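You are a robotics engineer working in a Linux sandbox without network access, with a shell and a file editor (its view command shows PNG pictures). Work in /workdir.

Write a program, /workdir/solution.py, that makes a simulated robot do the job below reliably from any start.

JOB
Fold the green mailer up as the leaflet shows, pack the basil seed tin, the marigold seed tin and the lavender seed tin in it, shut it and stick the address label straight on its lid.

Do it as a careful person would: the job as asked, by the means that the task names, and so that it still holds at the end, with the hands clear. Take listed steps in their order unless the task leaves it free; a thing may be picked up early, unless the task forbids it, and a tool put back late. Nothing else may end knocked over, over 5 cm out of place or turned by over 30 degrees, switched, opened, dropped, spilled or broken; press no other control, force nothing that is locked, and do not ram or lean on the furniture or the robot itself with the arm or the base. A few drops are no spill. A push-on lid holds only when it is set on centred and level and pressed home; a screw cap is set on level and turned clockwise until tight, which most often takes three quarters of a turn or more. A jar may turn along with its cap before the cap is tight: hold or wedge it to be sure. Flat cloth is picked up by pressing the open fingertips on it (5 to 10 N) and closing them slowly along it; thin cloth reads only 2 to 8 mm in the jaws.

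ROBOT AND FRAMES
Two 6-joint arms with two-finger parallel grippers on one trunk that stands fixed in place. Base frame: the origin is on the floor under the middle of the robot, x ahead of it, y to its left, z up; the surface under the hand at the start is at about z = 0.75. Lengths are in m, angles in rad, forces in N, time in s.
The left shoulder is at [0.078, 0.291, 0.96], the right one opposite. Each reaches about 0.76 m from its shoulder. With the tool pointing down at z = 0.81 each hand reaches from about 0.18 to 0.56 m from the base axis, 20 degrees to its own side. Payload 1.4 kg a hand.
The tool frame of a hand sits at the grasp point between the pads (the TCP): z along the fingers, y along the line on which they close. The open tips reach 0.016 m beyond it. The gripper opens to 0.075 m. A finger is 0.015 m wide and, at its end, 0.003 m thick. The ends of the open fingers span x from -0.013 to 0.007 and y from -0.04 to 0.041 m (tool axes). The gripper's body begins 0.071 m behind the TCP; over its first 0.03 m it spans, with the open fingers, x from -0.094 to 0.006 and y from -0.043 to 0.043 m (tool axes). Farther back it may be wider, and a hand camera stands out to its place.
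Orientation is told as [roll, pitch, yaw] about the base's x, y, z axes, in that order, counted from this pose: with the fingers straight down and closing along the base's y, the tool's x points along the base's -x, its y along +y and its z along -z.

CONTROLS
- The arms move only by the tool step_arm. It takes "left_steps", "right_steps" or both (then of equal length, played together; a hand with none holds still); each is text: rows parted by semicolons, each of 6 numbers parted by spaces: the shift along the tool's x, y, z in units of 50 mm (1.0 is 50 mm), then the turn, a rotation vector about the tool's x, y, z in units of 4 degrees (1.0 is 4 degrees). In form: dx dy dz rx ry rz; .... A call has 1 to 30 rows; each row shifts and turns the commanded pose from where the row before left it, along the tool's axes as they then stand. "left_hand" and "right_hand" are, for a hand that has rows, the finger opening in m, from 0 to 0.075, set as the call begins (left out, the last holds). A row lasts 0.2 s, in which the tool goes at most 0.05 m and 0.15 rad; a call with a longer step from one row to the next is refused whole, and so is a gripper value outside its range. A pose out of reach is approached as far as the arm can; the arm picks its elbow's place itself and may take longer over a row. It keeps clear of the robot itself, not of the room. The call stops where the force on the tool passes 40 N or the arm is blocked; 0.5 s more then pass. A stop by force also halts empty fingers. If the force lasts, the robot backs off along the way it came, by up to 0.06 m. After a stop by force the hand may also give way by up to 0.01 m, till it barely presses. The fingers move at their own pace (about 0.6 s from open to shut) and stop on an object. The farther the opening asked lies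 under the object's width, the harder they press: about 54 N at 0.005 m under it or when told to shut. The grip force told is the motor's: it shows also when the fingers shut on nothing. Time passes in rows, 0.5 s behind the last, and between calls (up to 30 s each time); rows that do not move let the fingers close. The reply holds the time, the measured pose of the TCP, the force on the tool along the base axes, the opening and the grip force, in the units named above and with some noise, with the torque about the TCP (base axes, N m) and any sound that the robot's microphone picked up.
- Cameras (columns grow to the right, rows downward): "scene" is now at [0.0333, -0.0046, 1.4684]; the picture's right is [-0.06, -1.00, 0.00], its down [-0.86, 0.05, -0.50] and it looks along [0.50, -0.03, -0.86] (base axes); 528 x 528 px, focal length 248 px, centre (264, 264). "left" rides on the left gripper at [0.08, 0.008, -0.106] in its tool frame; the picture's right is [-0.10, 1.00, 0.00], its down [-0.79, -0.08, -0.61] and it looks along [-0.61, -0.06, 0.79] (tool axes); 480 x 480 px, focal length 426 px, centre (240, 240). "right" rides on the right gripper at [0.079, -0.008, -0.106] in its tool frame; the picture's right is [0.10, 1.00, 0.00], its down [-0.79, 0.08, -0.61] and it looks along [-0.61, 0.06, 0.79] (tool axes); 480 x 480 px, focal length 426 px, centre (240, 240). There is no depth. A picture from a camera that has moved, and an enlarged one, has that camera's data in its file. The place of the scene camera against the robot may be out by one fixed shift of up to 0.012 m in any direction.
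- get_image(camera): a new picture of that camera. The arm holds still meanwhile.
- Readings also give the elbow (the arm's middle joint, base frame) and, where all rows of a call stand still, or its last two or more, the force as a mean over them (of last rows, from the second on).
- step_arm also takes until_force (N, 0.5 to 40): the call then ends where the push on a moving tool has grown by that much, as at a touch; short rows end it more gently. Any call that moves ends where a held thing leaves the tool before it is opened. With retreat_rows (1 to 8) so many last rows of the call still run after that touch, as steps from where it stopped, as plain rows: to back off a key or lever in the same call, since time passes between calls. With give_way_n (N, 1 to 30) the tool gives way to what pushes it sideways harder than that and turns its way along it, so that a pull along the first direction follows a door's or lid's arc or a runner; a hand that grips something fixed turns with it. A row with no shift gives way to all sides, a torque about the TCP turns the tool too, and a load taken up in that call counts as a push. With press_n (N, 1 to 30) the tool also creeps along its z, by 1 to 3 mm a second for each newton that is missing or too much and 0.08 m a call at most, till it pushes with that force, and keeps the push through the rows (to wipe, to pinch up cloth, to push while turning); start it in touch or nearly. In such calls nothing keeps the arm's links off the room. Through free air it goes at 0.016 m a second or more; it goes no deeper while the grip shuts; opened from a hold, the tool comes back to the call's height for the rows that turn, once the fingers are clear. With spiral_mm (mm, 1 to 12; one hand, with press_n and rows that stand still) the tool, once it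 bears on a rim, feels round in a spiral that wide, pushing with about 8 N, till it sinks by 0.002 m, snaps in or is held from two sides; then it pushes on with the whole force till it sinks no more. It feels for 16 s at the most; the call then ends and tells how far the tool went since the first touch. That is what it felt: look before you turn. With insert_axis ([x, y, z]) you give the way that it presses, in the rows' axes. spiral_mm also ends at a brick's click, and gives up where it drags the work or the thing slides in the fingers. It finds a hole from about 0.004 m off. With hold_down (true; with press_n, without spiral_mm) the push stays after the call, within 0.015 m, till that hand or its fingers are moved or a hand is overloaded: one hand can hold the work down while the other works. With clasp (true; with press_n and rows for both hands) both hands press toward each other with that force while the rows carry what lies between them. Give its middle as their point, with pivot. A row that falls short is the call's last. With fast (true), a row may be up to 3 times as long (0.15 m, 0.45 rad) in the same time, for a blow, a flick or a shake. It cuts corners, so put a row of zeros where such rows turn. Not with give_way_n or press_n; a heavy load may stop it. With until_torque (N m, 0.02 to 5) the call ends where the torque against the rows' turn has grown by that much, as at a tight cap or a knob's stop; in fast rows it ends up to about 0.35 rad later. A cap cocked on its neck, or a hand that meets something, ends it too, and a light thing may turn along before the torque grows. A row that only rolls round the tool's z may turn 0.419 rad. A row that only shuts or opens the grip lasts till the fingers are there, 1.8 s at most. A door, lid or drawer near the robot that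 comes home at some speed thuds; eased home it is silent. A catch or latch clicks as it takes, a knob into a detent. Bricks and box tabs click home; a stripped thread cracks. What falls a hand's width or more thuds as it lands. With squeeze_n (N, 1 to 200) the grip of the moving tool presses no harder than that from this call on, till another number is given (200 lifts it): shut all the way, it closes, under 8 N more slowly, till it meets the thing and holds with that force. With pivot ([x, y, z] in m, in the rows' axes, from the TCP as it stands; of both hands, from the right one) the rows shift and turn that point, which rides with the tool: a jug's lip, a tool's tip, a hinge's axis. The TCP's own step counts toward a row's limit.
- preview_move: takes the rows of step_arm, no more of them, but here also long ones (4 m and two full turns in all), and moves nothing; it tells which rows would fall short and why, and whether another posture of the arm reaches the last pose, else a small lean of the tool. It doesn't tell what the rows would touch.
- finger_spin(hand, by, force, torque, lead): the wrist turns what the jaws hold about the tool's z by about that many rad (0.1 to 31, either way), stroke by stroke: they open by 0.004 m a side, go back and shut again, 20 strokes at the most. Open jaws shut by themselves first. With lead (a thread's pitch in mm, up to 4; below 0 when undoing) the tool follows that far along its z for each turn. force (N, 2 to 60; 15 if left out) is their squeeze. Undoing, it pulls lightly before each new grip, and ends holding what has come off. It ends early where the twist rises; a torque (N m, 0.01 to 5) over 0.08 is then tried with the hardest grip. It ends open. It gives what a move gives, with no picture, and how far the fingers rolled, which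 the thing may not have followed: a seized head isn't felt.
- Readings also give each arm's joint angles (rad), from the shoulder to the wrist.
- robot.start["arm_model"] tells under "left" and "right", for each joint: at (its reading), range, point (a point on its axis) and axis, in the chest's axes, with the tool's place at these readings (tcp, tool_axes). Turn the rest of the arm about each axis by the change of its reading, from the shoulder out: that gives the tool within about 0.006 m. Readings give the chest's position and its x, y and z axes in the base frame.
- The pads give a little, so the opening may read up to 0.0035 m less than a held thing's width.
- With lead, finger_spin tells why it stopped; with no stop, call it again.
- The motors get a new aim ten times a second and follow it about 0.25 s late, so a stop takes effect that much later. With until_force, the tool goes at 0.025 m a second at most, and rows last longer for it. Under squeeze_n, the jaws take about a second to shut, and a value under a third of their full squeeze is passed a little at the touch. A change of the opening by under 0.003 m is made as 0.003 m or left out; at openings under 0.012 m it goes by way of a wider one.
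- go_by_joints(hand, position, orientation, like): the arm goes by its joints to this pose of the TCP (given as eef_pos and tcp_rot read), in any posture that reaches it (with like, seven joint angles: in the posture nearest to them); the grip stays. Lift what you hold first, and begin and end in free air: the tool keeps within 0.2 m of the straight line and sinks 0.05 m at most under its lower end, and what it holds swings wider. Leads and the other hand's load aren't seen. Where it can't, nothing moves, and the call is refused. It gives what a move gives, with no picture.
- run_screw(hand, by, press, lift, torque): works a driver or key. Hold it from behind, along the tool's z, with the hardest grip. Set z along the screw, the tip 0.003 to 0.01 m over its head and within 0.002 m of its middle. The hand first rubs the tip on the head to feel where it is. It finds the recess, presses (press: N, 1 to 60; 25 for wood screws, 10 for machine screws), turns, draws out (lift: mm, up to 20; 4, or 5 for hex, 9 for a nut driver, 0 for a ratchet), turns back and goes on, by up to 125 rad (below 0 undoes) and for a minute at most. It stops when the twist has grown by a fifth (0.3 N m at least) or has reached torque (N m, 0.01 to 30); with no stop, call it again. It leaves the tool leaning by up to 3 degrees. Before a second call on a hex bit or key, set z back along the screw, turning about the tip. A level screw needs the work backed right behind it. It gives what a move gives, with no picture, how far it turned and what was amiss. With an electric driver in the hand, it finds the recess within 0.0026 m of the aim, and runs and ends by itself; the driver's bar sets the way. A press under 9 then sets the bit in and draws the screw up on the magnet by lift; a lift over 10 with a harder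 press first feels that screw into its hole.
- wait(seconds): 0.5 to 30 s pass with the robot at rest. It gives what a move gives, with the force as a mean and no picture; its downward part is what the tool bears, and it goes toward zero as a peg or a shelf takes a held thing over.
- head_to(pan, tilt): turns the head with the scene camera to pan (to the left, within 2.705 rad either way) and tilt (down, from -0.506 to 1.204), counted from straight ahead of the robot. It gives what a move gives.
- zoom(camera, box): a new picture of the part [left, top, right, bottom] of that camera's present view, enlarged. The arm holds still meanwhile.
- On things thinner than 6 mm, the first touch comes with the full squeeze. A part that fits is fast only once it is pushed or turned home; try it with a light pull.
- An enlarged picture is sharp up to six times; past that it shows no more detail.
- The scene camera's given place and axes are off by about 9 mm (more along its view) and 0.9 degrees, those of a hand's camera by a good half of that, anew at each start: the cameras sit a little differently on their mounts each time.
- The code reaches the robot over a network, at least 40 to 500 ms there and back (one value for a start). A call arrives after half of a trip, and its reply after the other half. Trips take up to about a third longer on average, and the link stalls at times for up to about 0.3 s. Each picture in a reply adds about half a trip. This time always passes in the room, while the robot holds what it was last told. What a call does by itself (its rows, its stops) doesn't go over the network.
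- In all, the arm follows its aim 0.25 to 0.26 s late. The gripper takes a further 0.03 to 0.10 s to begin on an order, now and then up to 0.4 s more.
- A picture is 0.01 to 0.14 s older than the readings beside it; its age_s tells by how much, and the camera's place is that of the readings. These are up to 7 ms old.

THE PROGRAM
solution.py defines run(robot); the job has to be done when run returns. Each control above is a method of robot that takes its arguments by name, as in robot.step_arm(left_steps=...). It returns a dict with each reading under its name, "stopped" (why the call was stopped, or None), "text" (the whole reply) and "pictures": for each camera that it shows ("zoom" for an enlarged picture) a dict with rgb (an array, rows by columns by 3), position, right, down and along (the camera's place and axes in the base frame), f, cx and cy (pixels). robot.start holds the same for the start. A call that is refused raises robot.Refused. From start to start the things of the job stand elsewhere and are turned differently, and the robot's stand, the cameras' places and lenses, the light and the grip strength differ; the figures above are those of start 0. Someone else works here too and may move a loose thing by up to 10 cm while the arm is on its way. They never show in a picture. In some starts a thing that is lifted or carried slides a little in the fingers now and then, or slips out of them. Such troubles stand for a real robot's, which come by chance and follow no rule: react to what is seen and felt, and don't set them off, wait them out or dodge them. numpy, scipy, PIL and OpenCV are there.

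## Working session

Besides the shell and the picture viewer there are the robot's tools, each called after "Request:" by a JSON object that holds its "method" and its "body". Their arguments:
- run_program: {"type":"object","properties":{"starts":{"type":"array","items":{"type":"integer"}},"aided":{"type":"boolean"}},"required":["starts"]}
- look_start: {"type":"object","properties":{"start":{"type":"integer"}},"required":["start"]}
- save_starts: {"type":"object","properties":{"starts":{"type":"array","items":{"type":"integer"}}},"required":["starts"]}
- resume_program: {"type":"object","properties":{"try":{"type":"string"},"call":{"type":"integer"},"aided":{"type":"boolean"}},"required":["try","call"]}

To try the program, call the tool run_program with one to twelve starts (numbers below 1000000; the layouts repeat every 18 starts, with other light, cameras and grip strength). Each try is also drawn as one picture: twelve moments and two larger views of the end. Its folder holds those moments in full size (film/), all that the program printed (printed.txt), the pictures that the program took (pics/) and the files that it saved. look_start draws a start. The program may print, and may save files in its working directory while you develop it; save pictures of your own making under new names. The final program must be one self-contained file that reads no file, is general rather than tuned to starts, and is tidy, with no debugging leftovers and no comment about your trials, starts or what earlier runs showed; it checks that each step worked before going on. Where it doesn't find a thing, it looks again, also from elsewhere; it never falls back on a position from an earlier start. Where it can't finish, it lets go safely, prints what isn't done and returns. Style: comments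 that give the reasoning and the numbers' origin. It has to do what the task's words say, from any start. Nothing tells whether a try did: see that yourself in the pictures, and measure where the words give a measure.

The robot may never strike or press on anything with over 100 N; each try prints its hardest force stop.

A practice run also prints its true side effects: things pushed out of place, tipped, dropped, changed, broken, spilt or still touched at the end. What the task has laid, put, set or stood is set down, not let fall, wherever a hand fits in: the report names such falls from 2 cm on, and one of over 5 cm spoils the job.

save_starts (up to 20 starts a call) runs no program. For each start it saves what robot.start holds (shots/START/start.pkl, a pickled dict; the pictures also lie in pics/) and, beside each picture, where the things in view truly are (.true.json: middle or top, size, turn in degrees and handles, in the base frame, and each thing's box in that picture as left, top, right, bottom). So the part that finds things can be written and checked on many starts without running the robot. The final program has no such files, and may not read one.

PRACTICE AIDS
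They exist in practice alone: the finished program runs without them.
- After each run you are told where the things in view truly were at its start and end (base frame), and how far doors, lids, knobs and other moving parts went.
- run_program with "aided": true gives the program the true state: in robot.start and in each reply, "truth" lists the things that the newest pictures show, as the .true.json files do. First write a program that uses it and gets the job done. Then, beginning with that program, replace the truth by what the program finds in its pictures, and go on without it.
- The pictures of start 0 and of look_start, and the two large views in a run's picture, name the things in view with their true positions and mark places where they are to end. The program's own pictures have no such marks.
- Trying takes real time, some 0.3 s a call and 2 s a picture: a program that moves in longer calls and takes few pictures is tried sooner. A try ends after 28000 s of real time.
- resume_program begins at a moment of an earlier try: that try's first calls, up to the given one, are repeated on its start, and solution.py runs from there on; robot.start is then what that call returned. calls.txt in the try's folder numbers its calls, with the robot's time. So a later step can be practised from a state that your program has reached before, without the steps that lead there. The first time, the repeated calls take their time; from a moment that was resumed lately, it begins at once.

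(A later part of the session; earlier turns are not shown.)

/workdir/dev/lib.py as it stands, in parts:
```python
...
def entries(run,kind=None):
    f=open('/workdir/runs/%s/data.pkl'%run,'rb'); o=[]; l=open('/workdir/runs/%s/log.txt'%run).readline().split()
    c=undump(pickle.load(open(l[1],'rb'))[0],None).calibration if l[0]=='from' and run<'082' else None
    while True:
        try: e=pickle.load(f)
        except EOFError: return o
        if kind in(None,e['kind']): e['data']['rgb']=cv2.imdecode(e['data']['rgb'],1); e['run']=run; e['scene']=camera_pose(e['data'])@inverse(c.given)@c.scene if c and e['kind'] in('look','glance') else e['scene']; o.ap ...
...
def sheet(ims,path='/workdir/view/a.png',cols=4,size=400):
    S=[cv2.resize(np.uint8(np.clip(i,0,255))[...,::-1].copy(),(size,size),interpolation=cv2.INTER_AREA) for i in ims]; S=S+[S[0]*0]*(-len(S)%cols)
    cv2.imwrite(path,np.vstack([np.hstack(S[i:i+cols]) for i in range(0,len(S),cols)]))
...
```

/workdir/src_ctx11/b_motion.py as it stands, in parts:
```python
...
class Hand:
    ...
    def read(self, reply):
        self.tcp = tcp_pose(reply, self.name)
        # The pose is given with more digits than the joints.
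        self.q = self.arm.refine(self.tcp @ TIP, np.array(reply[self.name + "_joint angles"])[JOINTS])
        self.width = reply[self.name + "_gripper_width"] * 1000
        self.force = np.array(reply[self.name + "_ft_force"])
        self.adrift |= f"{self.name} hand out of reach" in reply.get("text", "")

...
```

```bash
cd /workdir; cat src/e_eyes.py; wc src/*.py
```

```text
# ---------------------------------------------------------------- keeping track

WORKPLACE = np.array([420, -60, TABLE_Z])  # the middle of what the two arms reach
ALL_OVER = [WORKPLACE + (0, y, 0) for y in (0, 330, -280)]


class Watcher(Body):
    """Knows the room. frame and angles are the mailer as it was last seen, or as a step should have left it."""

    def __init__(self, robot):
        super().__init__(robot)
        self.arms = {side: hand.arm for side, hand in self.hands.items()}
        self.frame, self.angles, self.seen_angles = None, dict.fromkeys(PANELS, 0), dict.fromkeys(PANELS, 0)
        self.calibration, self.packed, self.peeled, self.on_lid, self.sighted = None, set(), False, None, {}
        # Until the table has been seen, the hands keep above anything that may stand on it.
        self.table, self.things = block((700, 0, TABLE_Z + 30), (1000, 3000, 200)), {}

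    def blocks(self):
        mailer = [] if self.frame is None else mailer_blocks(self.frame, self.angles)
        return [self.table, *ROBOT, *self.things.values(), *mailer]

    def park(self, *sides):
        for side in sides:
            hand = self.hands[side]
            if np.abs(hand.goal - PARKED).max() > .01:
                try:
                    self.travel(side, PARKED, self.blocks())
                except Trouble:
                    # The mailer may not be as it was expected; from higher up it matters less.
                    with suppress(Trouble):
                        self.move({side: shift(0, 0, 60) @ hand.tip})
                    self.travel(side, PARKED, [self.table, *ROBOT, *self.things.values()])

    def zoom(self, point, half):
        """An enlarged scene picture that spans half to either side of a point."""
        lens, seen = self.robot.start["pictures"]["scene"], apply(inverse(self.calibration.scene), point)
        size = len(lens["rgb"])
        radius = int(np.clip(half * lens["f"] / seen[2], size / 12, size / 2))
        u, v = np.clip(seen[:2] / seen[2] * lens["f"] + (lens["cx"], lens["cy"]), radius, size - radius).astype(int).tolist()
        data = self.robot.zoom(camera="scene", box=[u - radius, v - radius, u + radius, v + radius])["pictures"]["zoom"]
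        self.last = data  #D
        return Picture(data, self.calibration.scene)

    def overview(self):
        return self.zoom(WORKPLACE, 660)

    def hand_picture(self, side):
        """A picture of the hand's camera, and the joint readings that go with it."""
        arm, data = self.arms[side], self.robot.get_image(camera=NAME[side])["pictures"][NAME[side]]
        q = arm.refine(camera_pose(data) @ inverse(arm.lens) @ TIP, self.hands[side].q)
        q = q - PLAY * self.hands[side].lead
        self.last = data  #D
        return Picture(data, arm.camera(q)), q

    def view_from_hand(self, side, point, beyond=0):
        """A picture from the arm's side that has the point, or one so far beyond it, above the fingers.
        The hand leans as much as it must to get there. None if it can't."""
        toward = unit([*(self.arms[side].foot - point[:2]), 0])
        for slope in (.3, .6, .9):
            with suppress(Trouble):
                self.travel(side, hand_pose(point - beyond * toward, Z + slope * toward, toward) @ shift(44, 0, -184), self.blocks(), 75)
                picture, _ = self.hand_picture(side)
                self.park(side)
                return picture
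        self.park(side)

    def views(self, half, points):
        """Pictures of the points with each point: the scene camera's and, if they don't serve, a hand's."""
        for point in points:
            yield self.zoom(point, half), point
        for point in points:
            picture = self.view_from_hand(LEFT if point[1] > 0 else RIGHT, point)
            if picture:
                yield picture, point

    def seek(self, what, find, half, points):
        for picture, point in self.views(half, points):
            found = find(picture, point)
            if found is not None:
                return found
        raise Trouble(f"the {what} is nowhere to be seen")

    def sight_blank(self):
        """Finds the flat blank with the scene camera, and tells whether it still lies where it lay."""
        for half in (290, 330, 260, 400):
            frame = find_mailer(self.overview(), {}, range(-180, 180, 6))
            picture = self.zoom(apply(frame, (0, 60, 0)), half)
            frame, _ = refine_mailer(picture, frame, {}, (20, 12, 6, 3))
            fit = fit_camera(picture, frame, 12)
            if fit:
                frame = box_frame(*place_of(self.calibration.scene @ inverse(fit[0])))
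                if self.frame is not None and (gap(frame, self.frame) < np.array([4, 1])).all():
                    return True
                self.calibration.new_place(frame, *fit)
                self.frame = self.calibration.frame
                return False
        raise Trouble("the flat mailer is not in view")

    def calibrate(self, side):
        """The readings put a hand up to 25 mm from where it is, so each arm views the blank from many sides."""
        for _ in range(3):
            known = len(self.calibration.views)
            for q in survey_views(self.arms[side], self.frame, self.obstacles(side, self.blocks()), 16):
                try:
                    self.travel(side, q, self.blocks())
                except Trouble:
                    continue
                self.call("wait", seconds=.5)
                picture, q = self.hand_picture(side)
                fit = fit_camera(picture, self.frame, 45 if len(self.calibration.views) < known + 3 else 20)
                callog(self, side, picture, q, fit)  #D
                if fit:
                    self.calibration.add(side, q, *fit)
                    self.frame = self.calibration.frame
            self.park(side)
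            count = len(self.calibration.views)
            if not self.sight_blank():
                self.calibration.forget(known, count)
                self.frame = self.calibration.frame
            elif count - known >= 10:
                return
        raise Trouble(f"the {NAME[side]} arm could not be measured against the mailer")

    def see_room(self):
        """The table's edge, and what the arms and the mailer have to keep away from."""
        picture = self.overview()
        self.edge, self.backdrop = find_table_edge(picture, self.frame), (blind_spots(picture, self.frame), picture.f, picture.centre)
        self.table = block((self.edge + 500, 0, TABLE_Z - 50), (1000, 3000, 100))
        self.things["leaflet"] = block((find_leaflet(picture, self.frame) + 70, 0, TABLE_Z + 150), (140, 1000, 400))
        self.note(self.seek("tray", lambda picture, _: find_tray(picture), 660, ALL_OVER), None)
        self.note(None, self.seek("label", lambda picture, point: find_label(picture, point, 650, TABLE_Z + FEEDER_TOP), 660, ALL_OVER))

    def note(self, tray, label):
        """New poses of the tray and of the label on its feeder; None for one that was not seen. Their blocks
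        reach as far below the table as above it, so that flat card in their place counts as deep inside."""
        if tray is not None:
            self.tray, self.things["tray"] = tray, block(tray, (TRAY_SIDE + 6, TRAY_SIDE + 6, 2 * (TRAY_FLOOR + TIN_HEIGHT)))
        if label is not None:
            self.label, self.things["feeder"] = label, block(label @ shift(24, 0, -FEEDER_TOP), (145, 120, 2 * FEEDER_TOP))

    def survey(self):
        self.park(RIGHT, LEFT)
        self.call("head_to", pan=-.08, tilt=1.05)  # toward the workplace
        self.calibration = Calibration(self.arms, camera_pose(self.robot.get_image(camera="scene")["pictures"]["scene"]))
        self.sight_blank()
        self.see_room()
        for side in (RIGHT, LEFT):
            self.calibrate(side)
        self.see_room()

    def look(self):
        """With the hands out of the way, sees where the things are and how far the mailer has got."""
        self.park(RIGHT, LEFT)
        picture = self.overview()
        self.note(find_tray(picture), None if self.peeled else find_label(picture, self.label[:3, 3], 170, TABLE_Z + FEEDER_TOP))
        pixels = np.argwhere(picture.mailer())[:, ::-1]
        middle = picture.cast((pixels.min(0) + pixels.max(0)) / 2, TABLE_Z)
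        self.watched = middle, np.ptp(pixels, axis=0).max() / 2 / picture.scale(middle) + 45
        picture = self.zoom(*self.watched)
        self.was_green = cv2.dilate(picture.green.astype(np.uint8), disc(6 * picture.scale(middle))) > 0
        guesses = [self.angles] + [self.seen_angles] * (self.angles != self.seen_angles)
        before = self.frame, [dict(guess) for guess in guesses], picture.taken_over(*self.backdrop)  #D
        tracker = Tracker(picture, picture.taken_over(*self.backdrop))
        self.frame, self.angles = tracker.track(self.frame, guesses)
        if self.packed and self.angles["lid"] > 35:
            scene = self.last  #D
            self.see_lid(picture)
            self.last = scene  #D
        looklog(self, picture, *before)  #D
        self.seen_angles = dict(self.angles)
        if tuck_folded(self.angles) and self.angles["lid"] < 20:
            inside = find_tins(picture, self.frame[:3, 3], 75, 2)
            self.packed |= {name for name, foot in inside.items() if (np.abs(apply(inverse(self.frame), foot)[:2]) < (68, 42)).all()}

    def see_lid(self, picture):
        """To the scene camera, a lid that has sprung up by 40 degrees has much the outline of a shut one. The
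        hand whose arm stands more to the mailer's side tells them apart."""
        for side in sorted(self.arms, key=lambda side: -abs(unit(self.arms[side].foot - self.frame[:2, 3]) @ self.frame[:2, 0])):
            aside = self.view_from_hand(side, apply(self.frame, (0, 0, 80)), 80)
            if aside:
                was = self.angles["lid"]  #D
                keep(self, 'aside', cam=aside.place); shot(self.last, 'aside')  #D
                self.angles = lid_by_outline(aside, self.frame, self.angles)
                say('aside', NAME[side], 'lid', self.angles["lid"], 'tuck %.0f' % self.angles["tuck"], 'tracker %.0f' % was)  #D
                break
        if 90 - self.angles["lid"] <= TUCKED_IN:
            self.frame, self.angles = nearly_shut(picture, self.frame, self.angles)
        self.on_lid = find_label(picture, apply(self.frame, LABEL_AT), 90, TABLE_Z + LABEL_AT[2])

    def glance(self):
        """Someone may move the mailer while a hand is on its way. The arms hide some green, but add none."""
        picture = self.zoom(*self.watched)
        scale = picture.scale(self.watched[0])
        near = cv2.dilate(picture.silhouette(self.frame, self.angles).astype(np.uint8), disc(40 * scale)) > 0
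        area = tidy(picture.green & near & ~self.was_green, 0, 1.5 * scale).sum() / scale ** 2
        glancelog(self, area)  #D
        if area > 250:
            raise Trouble("the mailer has been moved")

    def confirm(self, what, point, seen):
        """The same for a thing that the scene camera had at point; seen holds what the hand's camera has found there.
        That camera may be dazzled, so a thing that is still at the same point on the next try is taken without it."""
        unmoved = np.linalg.norm(self.sighted.get(what, 0) - point) < 4
        self.sighted[what] = point
        say('confirm', what, [(other - point).round() for other in seen])  #D
        if not unmoved and not any(np.linalg.norm(other - point) < 11 for other in seen):
            raise Trouble(f"the {what} is not seen where it was")
   322   1976  13903 src/a_geo.py
   453   3109  24205 src/b_motion.py
   355   2535  20065 src/c_sight.py
   182   1210   9212 src/c_things.py
   253   1976  12976 src/d_moves.py
   209   1270  11609 src/e_eyes.py
   826   4900  42293 src/e_job.py
  2600  16976 134263 total
```

```bash
cd /workdir; cat src/c_things.py; grep -n -i "label\|feeder" src/d_moves.py src/a_geo.py src/b_motion.py src/c_sight.py
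```

```text
# ---------------------------------------------------------------- seeing the other things
# Sizes and heights were measured on enlarged pictures.

TRAY_SIDE, TRAY_FLOOR, TRAY_RIM = 170, 24, 31
TIN_RADIUS, TIN_HEIGHT, TIN_RING = 21, 17, 17.7  # a white ring is printed round the name on each lid
# Each lid's hue and how far it strays: the lamps' glare is warm, so it shifts the cool colours the most.
TIN_HUES = {"basil": (125, 40), "marigold": (34, 8), "lavender": (278, 40), "tomato": (4, 8)}
FEEDER_TOP = 75
REACH_X = 720  # nothing that the job needs can lie farther ahead


def rectangles(mask, xs, ys):
    """Middle, short and long side, direction of the long side and filled share of each patch of a top view."""
    step = xs[1] - xs[0]
    for contour in cv2.findContours(mask.astype(np.uint8), cv2.RETR_EXTERNAL, cv2.CHAIN_APPROX_NONE)[0]:
        if len(contour) * step > 100:
            corners = cv2.boxPoints(cv2.minAreaRect(contour))[:, ::-1] * step + (xs[0], ys[0])
            short, long = sorted(np.diff(corners[:3], axis=0), key=np.linalg.norm)
            sides = np.linalg.norm([short, long], axis=1)
            yield corners.mean(0), sides, unit([*long, 0]) * np.sign(long[0] or 1), cv2.contourArea(contour) * step ** 2 / sides.prod()


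def axes_round(point, half, step):
    return [np.arange(middle - half, middle + half, step) for middle in point[:2]]


def first_step(xs, steps, least):
    """Where the first great step lies; each of the steps spans 10 of the xs. The last x if there is none."""
    first = np.argmax(steps > least)
    return xs[5 + first + np.argmax(steps[first:first + 12])] if steps.max() > least else xs[-1]


def find_table_edge(picture, frame):
    """The first line across the whole table on the way from the mailer to the robot."""
    xs = np.arange(frame[0, 3] - 20, HIDDEN_X - 1, -1.0)
    light = np.log(picture.top_view(xs, np.arange(-450, 350, 4.0), TABLE_Z) + 10)
    return first_step(xs, np.abs(np.median(light[10:] - light[:-10], axis=1)).max(-1), .12)


def find_leaflet(picture, frame):
    """The x at which the wide, pale leaflet stands; only clutter lies beyond."""
    xs = np.arange(frame[0, 3] + 100, 900, 1.0)
    light = np.log(np.percentile(picture.top_view(xs, np.arange(-600, 400, 4.0), TABLE_Z).min(-1), 75, axis=1) + 10)
    return first_step(xs, light[10:] - light[:-10], .25)


def find_tray(picture):
    """The pose of the one square of its size that is coloured like wood, or None."""
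    xs, ys = np.arange(150, 800, 2.0), np.arange(-650, 650, 2.0)
    red, green, blue = np.moveaxis(picture.top_view(xs, ys, TABLE_Z + TRAY_RIM), -1, 0)
    wood = tidy((red - blue > .33 * red + 8) & (green < red), 3, 1)
    options = [(np.abs(sides - TRAY_SIDE).max(), *middle, *ahead) for middle, sides, ahead, _ in rectangles(wood, xs, ys)]
    if not options or min(options)[0] > 35:
        return None
    _, x, y, *ahead = min(options)
    return pose(np.c_[ahead, cross(Z, ahead), Z], (x, y, TABLE_Z))


def find_lids(picture, near, half, floor, least=.3):
    """Foot and hue of the tins that stand within half of a point, on something floor above the table.
    A lid's ring matches by 0.4 to 0.9 unless the lid glares, other things by less than 0.2."""
    step, top = .5, TABLE_Z + floor + TIN_HEIGHT
    xs, ys = axes_round(near, half + TIN_RADIUS, step)
    view = picture.top_view(xs, ys, top)
    pale = np.log(view.min(-1) + 20)
    lines = np.clip(cv2.GaussianBlur(pale, (0, 0), .5 / step) - cv2.GaussianBlur(pale, (0, 0), 1.6 / step), -.04, .04) / .04
    radius = np.hypot(*np.mgrid[-50:51, -50:51]) * step
    ring, beside = np.abs(radius - TIN_RING) < .6, np.abs(np.abs(radius - TIN_RING) - 1.8) < .6
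    match = cv2.filter2D(lines, -1, ring / ring.sum() / 2 - beside / beside.sum() / 2)
    for _ in range(4):
        row, column = np.unravel_index(match.argmax(), match.shape)
        if match[row, column] < least:
            return
        away = np.hypot(xs[:, None] - xs[row], ys - ys[column])
        lid = view[away < TIN_RADIUS - 2]
        lid = lid[np.argsort(lid.sum(1))]
        # The darkest part has the least glare; dividing by the white print takes out the colour cast.
        colour = lid[:len(lid) // 4].mean(0) / (lid[-len(lid) // 10:].mean(0) + 1)
        yield np.array([xs[row], ys[column], TABLE_Z + floor]), cv2.cvtColor(colour[None, None], cv2.COLOR_RGB2HSV)[0, 0, 0]
        match[away < 1.7 * TIN_RADIUS] = 0


def find_tins(*where):
    """{name: foot}; of two lids with a like hue, the truer one gets the name."""
    named = [(*min((abs((usual - hue + 180) % 360 - 180) / spread, name) for name, (usual, spread) in TIN_HUES.items()), foot)
             for foot, hue in find_lids(*where)]
    return {name: foot for _, name, foot in sorted(named, key=lambda lid: -lid[0])}


def find_label(picture, near, half, z):
    """The pose of the label if it lies level at about this height, with x along it and away from the robot, or None."""
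    step = max(.5, half / 300)
    xs, ys = axes_round(near, half, step)
    pale = picture.top_view(xs, ys, z).min(-1)
    options = []
    for share in (.5, .7):
        white = pale > share * np.percentile(pale, 99.7) + (1 - share) * np.median(pale)
        for middle, sides, ahead, filled in rectangles(tidy(white, 3 / step, 2 / step), xs, ys):
            ratios = sides / (2 * LABEL_HALF[:2])
            if np.abs(ratios - 1).max() < .15 and filled > .8 and middle[0] < REACH_X:
                options.append((share + np.ptp(ratios) - filled, *middle, *ahead))
    if not options:
        return None
    _, x, y, *ahead = min(options)
    return pose(np.c_[ahead, cross(Z, ahead), Z], (x, y, z))


# ---------------------------------------------------------------- calibration

class Calibration:
    """Fits the errors of the arms' readings and of the three cameras' places to views of the flat blank."""
    SCENE = np.array([10, 10, 14, 16, 16, 16])  # spread of the scene camera's place (mm, mrad), after the task's figures

    def __init__(self, arms, scene):
        self.arms, self.given, self.scene = arms, scene, scene
        self.views, self.places, self.errors = [], np.zeros((0, 3)), np.zeros(54)

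    def new_place(self, frame, *fit):
        """The scene camera has found the blank at a new place."""
        self.places = np.vstack([self.places, place_of(frame)])
        self.add(0, None, *fit)

    def forget(self, first, last):
        del self.views[first:last]
        self.solve()

    @property
    def frame(self):
        return box_frame(*self.places[-1])

    def add(self, side, q, camera, covariance):
        """side is 0 for the scene camera. An arm strays from its model by about 1 mm and 3 mrad."""
        stray = np.diag([1, 1, 1, 9, 9, 9]) * (1 if side else .05)
        self.views.append((side, q, camera, np.linalg.cholesky(np.linalg.inv(covariance + stray)).T, len(self.places) - 1))
        self.solve()

    def use(self, x):
        self.errors, self.places = x[:54], x[54:].reshape(-1, 3)
        self.scene = self.given @ nudge(x[:6] * self.SCENE)
        for arm, errors in zip(self.arms.values(), x[6:54].reshape(2, -1)):
            arm.set_errors(errors)

    def solve(self):
        def misfit(x):
            self.use(x)
            rows = [self.errors, (x - start)[54:] / 100]
            for side, q, camera, weight, number in self.views:
                place = self.arms[side].camera(q) if side else self.scene
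                row = weight @ nudge_of(inverse(box_frame(*self.places[number])) @ place @ inverse(camera))
                rows.append(row / (1 + row @ row / 40) ** .25)  # a view that fits badly counts less
            return np.concatenate(rows)

        start = np.r_[self.errors, self.places.ravel()]
        self.use(least_squares(misfit, start, max_nfev=4).x)


def survey_views(arm, frame, obstacles, count):
    """Joint angles for views of the blank's outline, as unlike as can be; the first sees the most of it."""
    random, options = np.random.default_rng(1), []
    outline = apply(frame, EDGE_POINT[EDGE_CUT])
    for _ in range(4000):
        back = lean(*random.uniform(-48, 48, 2))
        tip = hand_pose(apply(frame, random.uniform((-170, -110, 60), (170, 200, 230))), back, random.normal(size=3))
        q, room = arm.closed_form(tip)
        seen = apply(inverse(tip @ inverse(TIP) @ arm.lens), outline)
        across, down = seen[:, :2].T / seen[:, 2].clip(1)
        # The fingers fill the lower part of the picture.
        points = ((np.abs(across) < .5) & (down > -.5) & (down < -.05 + .5 * np.abs(across))).sum()
        if room > .25 and points > 60 and obstacles.clearance(arm, q, 75) > 40:
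            options.append((points, *q))
    if len(options) < count:
        raise Trouble(f"the {arm.name} hand has no view of the mailer")
    options = np.array(sorted(options, reverse=True))[:, 1:]
    chosen = [0]
    while len(chosen) < count:
        chosen.append(cdist(options * (2, 2, 2, 1.5, 1.5, .6), options[chosen] * (2, 2, 2, 1.5, 1.5, .6)).min(1).argmax())
    tour, rest = chosen[:1], chosen[1:]
    while rest:
        tour.append(rest.pop(np.abs(options[rest] - options[tour[-1]]).max(1).argmin()))
    return options[tour]
src/d_moves.py:228:# The leaflet has the label 20 right of the lid's middle, its long side from front to back.
src/d_moves.py:229:LABEL_HALF = np.array([30, 47.5, 0])
src/d_moves.py:230:LABEL_AT = np.array([20, .5, 51])
src/d_moves.py:231:LABEL_GRIPS = [(40, 1, 0), (45, 1, 0), (40, 1, 10), (45, 1, 10), (40, 1, 20)]  # pitch, camera and swing, the best first
src/d_moves.py:234:def label_pinch(tip, ahead, pitch, camera, swing):
src/d_moves.py:235:    """The jaws on the end of a label that runs toward ahead. They slope by pitch and are swung in their
src/d_moves.py:240:def label_peel(label, grip):
src/d_moves.py:241:    """The way to the free end of the label on its feeder, the grasp, and the way up and back that peels it off."""
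src/d_moves.py:242:    ahead = label[:3, 0]
src/d_moves.py:243:    grasp = label_pinch(apply(label, (-32, 0, 2)), ahead, *grip)
src/d_moves.py:247:def label_lay(slope, grip, free=80):
src/d_moves.py:248:    """The label's far end is on the lid, and its free length rises to the jaws at this slope."""
src/d_moves.py:249:    return label_pinch(LABEL_AT + (0, LABEL_HALF[1] - free * cos(slope), free * sin(slope)), Y, *grip)
src/d_moves.py:253:    return touching(LABEL_AT + (x, y, 0), lean(side * out, back), side * X)
src/a_geo.py:1:"""Fold the green mailer, pack three seed tins, shut it and label it.
src/c_sight.py:10:    _, labels, stats, _ = cv2.connectedComponentsWithStats(mask.astype(np.uint8))
src/c_sight.py:11:    return [labels == k for k in 1 + np.argsort(-stats[1:, cv2.CC_STAT_AREA])[:12]]
src/c_sight.py:262:        # Tins and label make holes in the green of a finished tray.
```

```bash
cd /workdir; ls; ls runs* 2>/dev/null | tail -30; cat dev/lib.py; cat dev/tail.py; cat dev/z1.py | head -150
```

```text
__pycache__
dev
pics
runs
shots
solution.py
src
src_ctx10
src_ctx11
src_ctx5
src_ctx6
src_ctx7
src_ctx8
src_ctx9
start0
view
085_start140
085_start143
086_start154
086_start156
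086_start159
086_start160
087_start164
087_start168
087_start169
087_start173
088_start164
088_start169
088_start185
088_start197
089_start197
089_start204
089_start207
089_start212
090_start130
090_start140
090_start173
090_start207
091_start1001
091_start1008
091_start1012
091_start1017
092_start1003
092_start1005
092_start1007
092_start1010
import pickle,time,sys,glob,json
exec(''.join(open('/workdir/src/'+f).read() for f in('a_geo.py','b_motion.py','c_sight.py','c_things.py','d_moves.py','e_eyes.py','e_job.py'))+open('/workdir/dev/aid.py').read())
np.set_printoptions(precision=1,suppress=True,linewidth=200)
def entries(run,kind=None):
    f=open('/workdir/runs/%s/data.pkl'%run,'rb'); o=[]; l=open('/workdir/runs/%s/log.txt'%run).readline().split()
    c=undump(pickle.load(open(l[1],'rb'))[0],None).calibration if l[0]=='from' and run<'082' else None
    while True:
        try: e=pickle.load(f)
        except EOFError: return o
        if kind in(None,e['kind']): e['data']['rgb']=cv2.imdecode(e['data']['rgb'],1); e['run']=run; e['scene']=camera_pose(e['data'])@inverse(c.given)@c.scene if c and e['kind'] in('look','glance') else e['scene']; o.append(e)
def truth_of(e):
    class R: truth=e['truth']
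    return true_state(R)
def start_of(run): return pickle.load(open('/workdir/runs/%s/start.pkl'%run,'rb'))
def sheet(ims,path='/workdir/view/a.png',cols=4,size=400):
    S=[cv2.resize(np.uint8(np.clip(i,0,255))[...,::-1].copy(),(size,size),interpolation=cv2.INTER_AREA) for i in ims]; S=S+[S[0]*0]*(-len(S)%cols)
    cv2.imwrite(path,np.vstack([np.hstack(S[i:i+cols]) for i in range(0,len(S),cols)]))
def overlay(P,cam,angles,tag=''):
    im=np.uint8(np.clip(P.rgb*1.3,0,255)).copy(); E=Edges(P,cam,angles,3)
    for p,o,f in zip(E.pixels,E.outer,E.found): cv2.circle(im,tuple(np.int32(p*8)),10,((255,255,0) if o else (0,255,255)) if f else (255,0,0),-1,shift=3)
    cv2.putText(im,tag,(3,16),0,.6,(255,255,255),2); return im

def pic_of(path):
    d=json.load(open(path[:-3]+'json')); d['rgb']=cv2.imread(path)[...,::-1]; return d
def overview_of(run,scene):
    return Picture(pic_of(sorted(glob.glob('/workdir/runs/%s/pics/*zoom.png'%run))[0]),scene)
def pics_of(run,lo=0,hi=1e9):
    calls=[int(l.split()[0]) for l in open('/workdir/runs/%s/calls.txt'%run) if 'zoom' in l or 'get_image' in l]
    files=sorted(glob.glob('/workdir/runs/%s/pics/*.png'%run),key=lambda p:int(p.split('/')[-1].split('_')[0]))[3:]
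    return [(n,p) for n,p in zip(calls,files) if lo<=n<=hi]
def saved(run,s): return undump(pickle.load(open('/workdir/runs/%s/%s.pkl'%(run,s),'rb'))[0],None)
exec(open('/workdir/dev/lib.py').read())
d='/workdir/runs/'+sys.argv[1]; lo,hi=int(sys.argv[2]),int(sys.argv[3]); ims=[]
F=sorted(glob.glob(d+'/pics/*.png'),key=lambda p:int(p.split('/')[-1].split('_')[0]))
for f in F:
    if lo<=int(f.split('/')[-1].split('_')[0])<=hi:
        im=cv2.imread(f)[...,::-1].astype(np.float32); im=np.uint8(np.clip(255*(im/255)**.8,0,255)).copy(); cv2.putText(im,f.split('/')[-1],(3,18),0,.6,(255,255,0),2); ims.append(im)
sheet(ims,cols=4,size=380)
def run(robot):
    dev_work(dev_survey(robot))
```

```bash
cd /workdir; sed -n 220,260p src/d_moves.py; cat dev/aid.py; ls runs/092_start1007; tail -60 runs/092_start1007/calls.txt | cut -c1-150 | head -5; ls runs/092_start1007/pics | tail -60
```

```text
    return hand_pose(np.add(foot, 6 * Z), Z + np.tan(np.radians(25)) * np.array(toward), np.array(toward))


# The first tin goes to the back, the others in front of it on either side: 7 apart and clear of the wings.
TIN_PLACES = {"basil": tin_grasp((0, 20, 2), -Y), "marigold": tin_grasp((43, -5, 2), -X),
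              "lavender": tin_grasp((-43, -5, 2), (-cos(20), -sin(20), 0))}


# The leaflet has the label 20 right of the lid's middle, its long side from front to back.
LABEL_HALF = np.array([30, 47.5, 0])
LABEL_AT = np.array([20, .5, 51])
LABEL_GRIPS = [(40, 1, 0), (45, 1, 0), (40, 1, 10), (45, 1, 10), (40, 1, 20)]  # pitch, camera and swing, the best first


def label_pinch(tip, ahead, pitch, camera, swing):
    """The jaws on the end of a label that runs toward ahead. They slope by pitch and are swung in their
    own plane; camera is 1 to have the camera on the left."""
    return hand_pose(tip, Z * sin(pitch) - ahead * cos(pitch), camera * cross(Z, ahead)) @ turn(Y, swing)


def label_peel(label, grip):
    """The way to the free end of the label on its feeder, the grasp, and the way up and back that peels it off."""
    ahead = label[:3, 0]
    grasp = label_pinch(apply(label, (-32, 0, 2)), ahead, *grip)
    return [grasp @ back_off(60)] + [shift(*(up * Z - back * ahead)) @ grasp for back, up in ((0, 0), (4, 20), (22, 50), (35, 110))]


def label_lay(slope, grip, free=80):
    """The label's far end is on the lid, and its free length rises to the jaws at this slope."""
    return label_pinch(LABEL_AT + (0, LABEL_HALF[1] - free * cos(slope), free * sin(slope)), Y, *grip)


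def lid_touch(side, x, y, out=25, back=0):
    return touching(LABEL_AT + (x, y, 0), lean(side * out, back), side * X)


# ================= dev only: truth, snapshots, save/resume
import pickle,os,time
np.set_printoptions(suppress=True,linewidth=200)
CAL3={1:([7.4,.1,11.9,14.3,28.7,-34.7],[0,.5,-4.8,16.5,-2.4,0]),-1:([-20.1,34.1,-45.8,78.8,-6.5,-24.6],[0,-1,1.6,16.2,7.1,0])}
TN={'front wall':'front','back wall':'back','lid':'lid','tuck flap':'tuck'}
for _s in(1,-1):
    for _a,_b in(('front ear','front ear'),('back ear','back ear'),('outer wall','outer'),('wall top','top'),('inner wall','inner'),('lid wing','wing')): TN[NAME[_s]+' '+_a]=(_b,_s)
def say(*a): print(*a,file=open('log.txt','a'))
def short(k): return k if isinstance(k,str) else 'RL'[k[1]<0]+''.join(w[0] for w in k[0].split())
class Count:
    def __init__(s,rb,n): s.rb=rb; s.Refused=rb.Refused; s.n=n; s.start=rb.start; s.truth={}; s.last=rb.start; s.note(rb.start)
    def note(s,r):
        s.last=r if 't' in r else s.last
        new={t['name']:t for t in r.get('truth',[])}; s.truth.update(new)
        if 'green mailer' not in new and new.get('green mailer lid',{}).get('now',0)>80:
            l=new['green mailer lid']; s.truth['green mailer']=dict(name='green mailer',centre=[*l['centre'][:2],.751],yaw=np.degrees(np.arctan2(l['axis'][0],-l['axis'][1]))-90,tilt=0)
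        for l in r.get('text','').split('\n'):
            if s.n and l.strip() and not l.startswith(('t:','left_','right_','chest','head pan','zoom','truth','left joints','right joints','stops so far','taken')) and 'of its own' not in l and 'joints allow' not in l: say('   SAYS',s.n,l[:260])
    def __getattr__(s,k):
        f=getattr(s.rb,k)
        def g(**kw):
            s.n+=1; r=f(**kw); s.note(r)
            if 'left_ft_force' in r: print(s.n,k[:4],''.join(a[0] for a in('left','right') if a+'_steps' in kw),*['%s %s F%s w%.0f'%(a[0].upper(),np.int32(np.array(r[a+'_eef_pos'])*1000),np.int32(r[a+'_ft_force']),r[a+'_gripper_width']*1000) for a in('left','right')],r.get('stopped') or '',file=open('forces.txt','a'))
            return r
        return g
def dump(o):
    if isinstance(o,Count): return None
    if isinstance(o,Counter): return o
    if isinstance(o,dict): return {k:dump(v) for k,v in o.items()}
    if isinstance(o,list): return [dump(v) for v in o]
    if type(o).__name__ in globals() and hasattr(o,'__dict__'): return ('OBJ',type(o).__name__,dump(o.__dict__))
    return o
def undump(o,rb):
    if isinstance(o,Counter): return o
    if isinstance(o,dict): return {k:(rb if k=='robot' else undump(v,rb)) for k,v in o.items()}
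    if isinstance(o,list): return [undump(v,rb) for v in o]
    if isinstance(o,tuple) and len(o)==3 and isinstance(o[0],str) and o[0]=='OBJ':
        c=globals()[o[1]]; x=c.__new__(c); x.__dict__.update(undump(o[2],rb)); return x
    return o
def save(job,name):
    job.last=None
    pickle.dump((dump(job),job.robot.n,job.robot.truth),open(name+'.pkl','wb')); say('SAVED',name,'call',job.robot.n,'t=%.0f'%job.robot.last.get('t',0))
def load(robot,path):
    d,n,tr=pickle.load(open('/workdir/runs/'+path+'.pkl','rb')); rb=Count(robot,n); rb.truth={**tr,**rb.truth}; j=undump(d,rb); j.clicks=0; j.__dict__.setdefault('wing_bends',{})
    j.arms={sd:h.arm for sd,h in j.hands.items()}; j.calibration.arms=j.arms; rb.start=pickle.load(open('/workdir/runs/'+path.split('/')[0]+'/start.pkl','rb')); pickle.dump(rb.start,open('start.pkl','wb'))
    return j
def true_state(rb):
    m=rb.truth['green mailer']
    return box_frame(m['centre'][0]*1000,m['centre'][1]*1000,m['yaw']+90),{**dict.fromkeys(PANELS,0),**{TN[n[13:]]:t['now'] for n,t in rb.truth.items() if 'now' in t and n[13:] in TN}}
def gauge(job): return getattr(job,'G',np.eye(4))
def truly(job,name): return apply(gauge(job),np.array(job.robot.truth[name]['centre'])*1000)
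def aided(job): return 'green mailer' in job.robot.truth
SHOTS=[]; LASTA={}; DATA=[]
def shot(pic,tag):
    im=cv2.resize(pic['rgb'][...,::-1].copy(),(400,400),interpolation=cv2.INTER_AREA); cv2.putText(im,str(tag),(3,14),0,.5,(0,255,255),1); SHOTS.append(im)
    p=(len(SHOTS)-1)//12*12; S=SHOTS[p:p+12]; S=S+[S[0]*0]*(-len(S)%4); say('   [m%d #%d]'%(p//12,len(SHOTS)-p))
    cv2.imwrite('m%d.jpg'%(p//12),np.vstack([np.hstack(S[i:i+4]) for i in range(0,len(S),4)]))
def angs(a,ref={}): return ' '.join('%s=%.0f'%(short(k),v) for k,v in a.items() if abs(v-ref.get(k,0))>1.5)
def log(job,tag,*sides):
    o='%s'%tag; Bi=inverse(job.frame)
    for s in sides:
        h=job.hands[s]; o+=' %s p=%s lag=%s rot=%.0f F=%s w=%.1f'%(h.name[0].upper(),np.round(apply(Bi,h.tip[:3,3])).astype(int),np.round(Bi[:3,:3]@h.lag).astype(int),gap(h.tip,h.wanted)[1],np.round(Bi[:3,:3]@h.force).astype(int),h.width)
    if aided(job):
        F,a=true_state(job.robot); F=gauge(job)@F
        o+=' | '+angs(a,{} if tag=='look' else LASTA)+' | box %s %.0f tilt %s'%(np.round(apply(Bi,F[:3,3])[:2]).astype(int),place_of(F)[2]-place_of(job.frame)[2],job.robot.truth['green mailer']['tilt']); LASTA.update({k:v for k,v in a.items() if abs(v-LASTA.get(k,0))>1.5})
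    say(o)
def snap(job,tag,*sides,at=(0,20,40),half=170):
    job.zoom(apply(job.frame,at),half); shot(job.last,tag); log(job,tag,*sides)
def handsnap(job,side,tag): job.hand_picture(side); shot(job.last,tag)
def keep(job,kind,**more):
    d=dict(job.last); d['rgb']=cv2.imencode('.png',d['rgb'])[1]; d.pop('truth',0)
    e=dict(kind=kind,data=d,scene=job.calibration.scene,frame=job.frame,angles=dict(job.angles),doing=getattr(job,'doing',''),G=gauge(job),truth=dict(job.robot.truth),**more)
    pickle.dump(e,open('data.pkl','ab'))
def callog(job,side,picture,q,fit):
    keep(job,'cal',side=side,q=q,fit=fit,hq=job.hands[side].q,lead=job.hands[side].lead)
    say('cal',side,None if not fit else nudge_of(inverse(job.frame)@picture.place@inverse(fit[0])).round(1))
def glancelog(job,area):
    keep(job,'glance',area=area); log(job,'glance %.0f'%area)
def tinlog(job,tag,name):
    if tag in('over','above'): P,q=job.hand_picture(LEFT); keep(job,'tinhand',tag=tag,name=name,tip=job.hands[LEFT].tip,cam=P.place); shot(job.last,tag)
    log(job,tag,LEFT)
    if aided(job) and name+' seed tin' in job.robot.truth:
        t=truly(job,name+' seed tin'); say('     tin in box',apply(inverse(job.frame),t).round(),'in hand',apply(inverse(job.hands[LEFT].tip),t).round(),job.robot.truth[name+' seed tin']['tilt'])
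def lablog(job,tag):
    job.hand_picture(RIGHT); keep(job,'labelhand',tag=tag,tip=job.hands[RIGHT].tip,cam=job.arms[RIGHT].camera(job.hands[RIGHT].q)); shot(job.last,tag)
    if tag[:3] not in('lif','bef'): snap(job,tag,RIGHT,at=(0,0,60),half=110); keep(job,'labelscene',tag=tag,tip=job.hands[RIGHT].tip)
    if aided(job):
        t=job.robot.truth['address label']; F=gauge(job)@true_state(job.robot)[0]
        say('     label',apply(inverse(F),truly(job,'address label')).round(),'yaw',round(t['yaw']+90-place_of(true_state(job.robot)[0])[2]),'tilt',t['tilt'],t['foot_top_z'])
def begin(job,what):
    job.doing=what; say('=====',what); job.nb=getattr(job,'nb',0)+1; save(job,'s%d'%job.nb)
def quick(robot,cls):
    """Start with the calibration of an earlier try of the same start."""
    import glob
    pickle.dump(robot.start,open('start.pkl','wb'))
    src=[p for p in sorted(glob.glob('/workdir/runs/*/cal.pkl')) if np.allclose(pickle.load(open(p[:-7]+'start.pkl','rb'))['left_eef_pos'],robot.start['left_eef_pos'],atol=2e-4) and np.allclose(pickle.load(open(p[:-7]+'start.pkl','rb'))['pictures']['scene']['f'],robot.start['pictures']['scene']['f'])][-1]
    old=undump(pickle.load(open(src,'rb'))[0],None); j=cls(Count(robot,0)); j.park(RIGHT,LEFT); j.call('head_to',pan=-.08,tilt=1.05)
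    j.calibration=old.calibration; j.calibration.arms=j.arms; j.calibration.given=camera_pose(j.robot.get_image(camera='scene')['pictures']['scene']); j.calibration.use(np.r_[j.calibration.errors,j.calibration.places.ravel()])
    j.frame,j.G=old.frame,old.G; j.see_room(); say('from',src); return j
FALLBACK=False; Exp=Job
def looklog(s,P,frame,guesses,blind):
    f,b=s.frame,s.angles; s.frame,s.angles=frame,guesses[0]; keep(s,'look',guesses=guesses,blind=np.packbits(blind),est=(f,dict(b))); s.frame,s.angles=f,b
    shot(s.last,'look'); say('seen',place_of(f).round(),angs(b)); log(s,'look')
    if not aided(s): return
    F,a=true_state(s.robot); F=gauge(s)@F; d=np.r_[apply(inverse(F),f[:3,3])[:2],place_of(f)[2]-place_of(F)[2]]
    err={k:b[k]-a[k] for k in open_hinges(a) if k[0]!='inner'}; err.update({('roll',sd):b['top',sd]+b['inner',sd]-a['top',sd]-a['inner',sd] for sd in(1,-1)})
    if 180-a['back']-a['lid']<30: err={k:v for k,v in err.items() if k=='lid'}
    w={k:v for k,v in err.items() if abs(v)>(2.5 if k[0]=='wing' and a[k]>50 else 4 if k in('front','back') else 7 if k=='lid' else 12)}
    if w or np.abs(d).max()>3: say('OFF',d.round(),' '.join('%s %.0f(%+.0f)'%(short(k),a.get(k,0),v) for k,v in w.items()))
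    if FALLBACK and (np.abs(d).max()>7 or any(abs(v)>20 for k,v in err.items() if k in('front','back','lid'))): say('WRONG: truth used'); s.frame,s.angles=F,a
def dev_work(j):
    try: j.work()
    except Trouble as e:
        print('GAVE UP',e); say('GAVE UP',e)
        with suppress(Trouble): j.give_up()
def dev_survey(robot):
    pickle.dump(robot.start,open('start.pkl','wb'))
    j=Job(Count(robot,0)); t=time.time(); j.survey()
    if aided(j):
        F,_=true_state(j.robot); j.G=j.frame@inverse(F)
        say('gauge',(place_of(j.frame)-place_of(F)).round(1),'edge',j.edge,'tray',(j.tray[:3,3]-truly(j,'seed tin tray')).round(),'label',(j.label[:3,3]-truly(j,'address label')).round(),'%.0fs'%(time.time()-t))
    save(j,'cal'); return j
calls.txt
film
film.png
pics
printed.txt
solution.py
1346 2530.7 s step_arm
1347 2531.8 s step_arm
1348 2533.4 s step_arm
1349 2535.0 s step_arm
1350 2536.4 s step_arm
538_zoom.json
538_zoom.png
539_zoom.json
539_zoom.png
542_zoom.json
542_zoom.png
595_zoom.json
595_zoom.png
596_zoom.json
596_zoom.png
599_zoom.json
599_zoom.png
716_zoom.json
716_zoom.png
717_zoom.json
717_zoom.png
719_zoom.json
719_zoom.png
731_zoom.json
731_zoom.png
732_zoom.json
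732_zoom.png
734_zoom.json
734_zoom.png
783_zoom.json
783_zoom.png
784_zoom.json
784_zoom.png
786_zoom.json
786_zoom.png
867_zoom.json
867_zoom.png
869_zoom.json
869_zoom.png
871_zoom.json
871_zoom.png
884_zoom.json
884_zoom.png
885_zoom.json
885_zoom.png
887_zoom.json
887_zoom.png
928_zoom.json
928_zoom.png
929_zoom.json
929_zoom.png
931_zoom.json
931_zoom.png
942_zoom.json
942_zoom.png
943_zoom.json
943_zoom.png
945_zoom.json
945_zoom.png
983_zoom.json
983_zoom.png
984_zoom.json
984_zoom.png
986_zoom.json
986_zoom.png
```

```bash
cd /workdir; ls runs/092_start1007/pics | grep png | sort -n | tail -32 | tr '\n' ' '; grep -n "zoom\|get_image" runs/092_start1007/calls.txt | tail -34 | cut -d: -f2 | tr '\n' ';'; for r in runs/08[4-9]* runs/090*; do [ -f $r/log.txt ] && grep -H "label pinched" $r/log.txt | cut -c1-170; done
cat > /tmp/l1.py <<'E'
exec(open('/workdir/dev/lib.py').read())
import os
ims=[]
for r in sorted(os.listdir('/workdir/runs')):
    if r>='084' and os.path.exists('/workdir/runs/%s/data.pkl'%r):
        for e in entries(r,'labelhand'):
            if e['tag'][:3]=='lif':
                im=e['data']['rgb'].copy(); cv2.putText(im,r+e['tag'],(3,18),0,.5,(255,255,0),1); ims.append(im)
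print(len(ims)); sheet(ims[:20],cols=5,size=320)
E
python3 /tmp/l1.py
```

```text
1236_left.png 1238_zoom.png 1240_right.png 1250_zoom.png 1251_zoom.png 1278_zoom.png 1279_zoom.png 1281_left.png 1284_zoom.png 1310_zoom.png 1311_zoom.png 1313_left.png 1316_zoom.png 1342_zoom.png 1343_zoom.png 1346_left.png 1349_zoom.png 1375_zoom.png 1376_zoom.png 1378_left.png 1381_zoom.png 1407_zoom.png 1408_zoom.png 1410_left.png 1414_zoom.png 1440_zoom.png 1441_zoom.png 1443_left.png 1446_zoom.png 1472_zoom.png 1473_zoom.png 1475_left.png 1165 2194.5 s zoom;1166 2194.7 s zoom;1168 2203.5 s get_image;1170 2208.0 s zoom;1172 2211.7 s get_image;1182 2227.8 s zoom;1183 2227.9 s zoom;1209 2272.1 s zoom;1210 2272.2 s zoom;1212 2279.8 s get_image;1215 2289.7 s zoom;1241 2331.4 s zoom;1242 2331.5 s zoom;1244 2337.9 s get_image;1247 2347.9 s zoom;1273 2390.1 s zoom;1274 2390.2 s zoom;1276 2396.9 s get_image;1279 2407.1 s zoom;1305 2449.1 s zoom;1306 2449.2 s zoom;1308 2456.8 s get_image;1311 2466.9 s zoom;1337 2508.6 s zoom;1338 2508.7 s zoom;1340 2515.0 s get_image;1343 2525.0 s zoom;1369 2567.3 s zoom;1370 2567.4 s zoom;1372 2574.3 s get_image;1375 2584.4 s zoom;1401 2626.5 s zoom;1402 2626.6 s zoom;1404 2633.7 s get_image;runs/084_start109/log.txt:label pinched R p=[ 377 -125   87] lag=[-11  -7 -10] rot=3 F=[ 0 -2  2] w=0.3 |  | box [-2 -1] 0 tilt 0
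runs/084_start111/log.txt:label pinched R p=[ 408 -110   86] lag=[-4 -3 -9] rot=2 F=[-1 -6  4] w=0.2 |  | box [-1 -1] 1 tilt 0
runs/085_start134/log.txt:label pinched R p=[323 -33  85] lag=[-3 -3 -8] rot=1 F=[-1 -5  4] w=0.2 |  | box [0 0] 0 tilt 0
runs/086_start154/log.txt:label pinched R p=[314 -86  87] lag=[ -5  -7 -10] rot=3 F=[ 0 -2  3] w=0.3 |  | box [ 0 -2] -1 tilt 0
runs/086_start156/log.txt:label pinched R p=[ 485 -144   87] lag=[ -2  -2 -10] rot=2 F=[-2 -6  6] w=0.3 |  | box [-2 -1] 0 tilt 0
runs/086_start159/log.txt:label pinched R p=[ 408 -209   87] lag=[ -7  -5 -10] rot=2 F=[-3 -3  3] w=0.2 |  | box [-1 -1] 1 tilt 0
runs/086_start160/log.txt:label pinched R p=[ 477 -115   88] lag=[-10  -6 -11] rot=2 F=[ 1 -1  2] w=0.3 |  | box [-1  0] -1 tilt 0
runs/087_start168/log.txt:label pinched R p=[ 442 -119   89] lag=[ -9  -8 -12] rot=3 F=[ 0 -1  2] w=0.3 |  | box [-2 -1] -0 tilt 0
runs/087_start173/log.txt:label pinched R p=[ 296 -149   88] lag=[ -3  -4 -11] rot=2 F=[-1 -6  7] w=0.3 |  | box [0 0] 0 tilt 0
runs/088_start164/log.txt:label pinched R p=[ 335 -120  102] lag=[-10  -7 -18] rot=3 F=[ 0 -1  1] w=0.3 |  | box [ 0 -1] 0 tilt 0
runs/088_start169/log.txt:label pinched R p=[443 -88 108] lag=[ -7  -8 -23] rot=3 F=[0 0 1] w=0.2 |  | box [-1 -1] -0 tilt 0
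runs/088_start185/log.txt:label pinched R p=[ 444 -160   93] lag=[ 0  2 -9] rot=0 F=[-1  0  0] w=0.3 |  | box [-2 -1] -0 tilt 0
runs/089_start197/log.txt:label pinched R p=[ 464 -104  105] lag=[ -7  -4 -20] rot=3 F=[0 0 1] w=0.2 |  | box [0 1] -1 tilt 0
runs/089_start204/log.txt:label pinched R p=[ 425 -124  105] lag=[ -8  -6 -20] rot=3 F=[-1  0  1] w=0.3 |  | box [ 0 -1] 0 tilt 0
runs/089_start207/log.txt:label pinched R p=[ 327 -245   87] lag=[ 0  0 -2] rot=0 F=[ 0 -1  0] w=0.3 |  | box [-2 -1] 0 tilt 0
runs/089_start212/log.txt:label pinched R p=[ 399 -232   87] lag=[ 2  2 -2] rot=1 F=[ 0 -3  0] w=0.2 |  | box [-3 -1] 1 tilt 0
10
```

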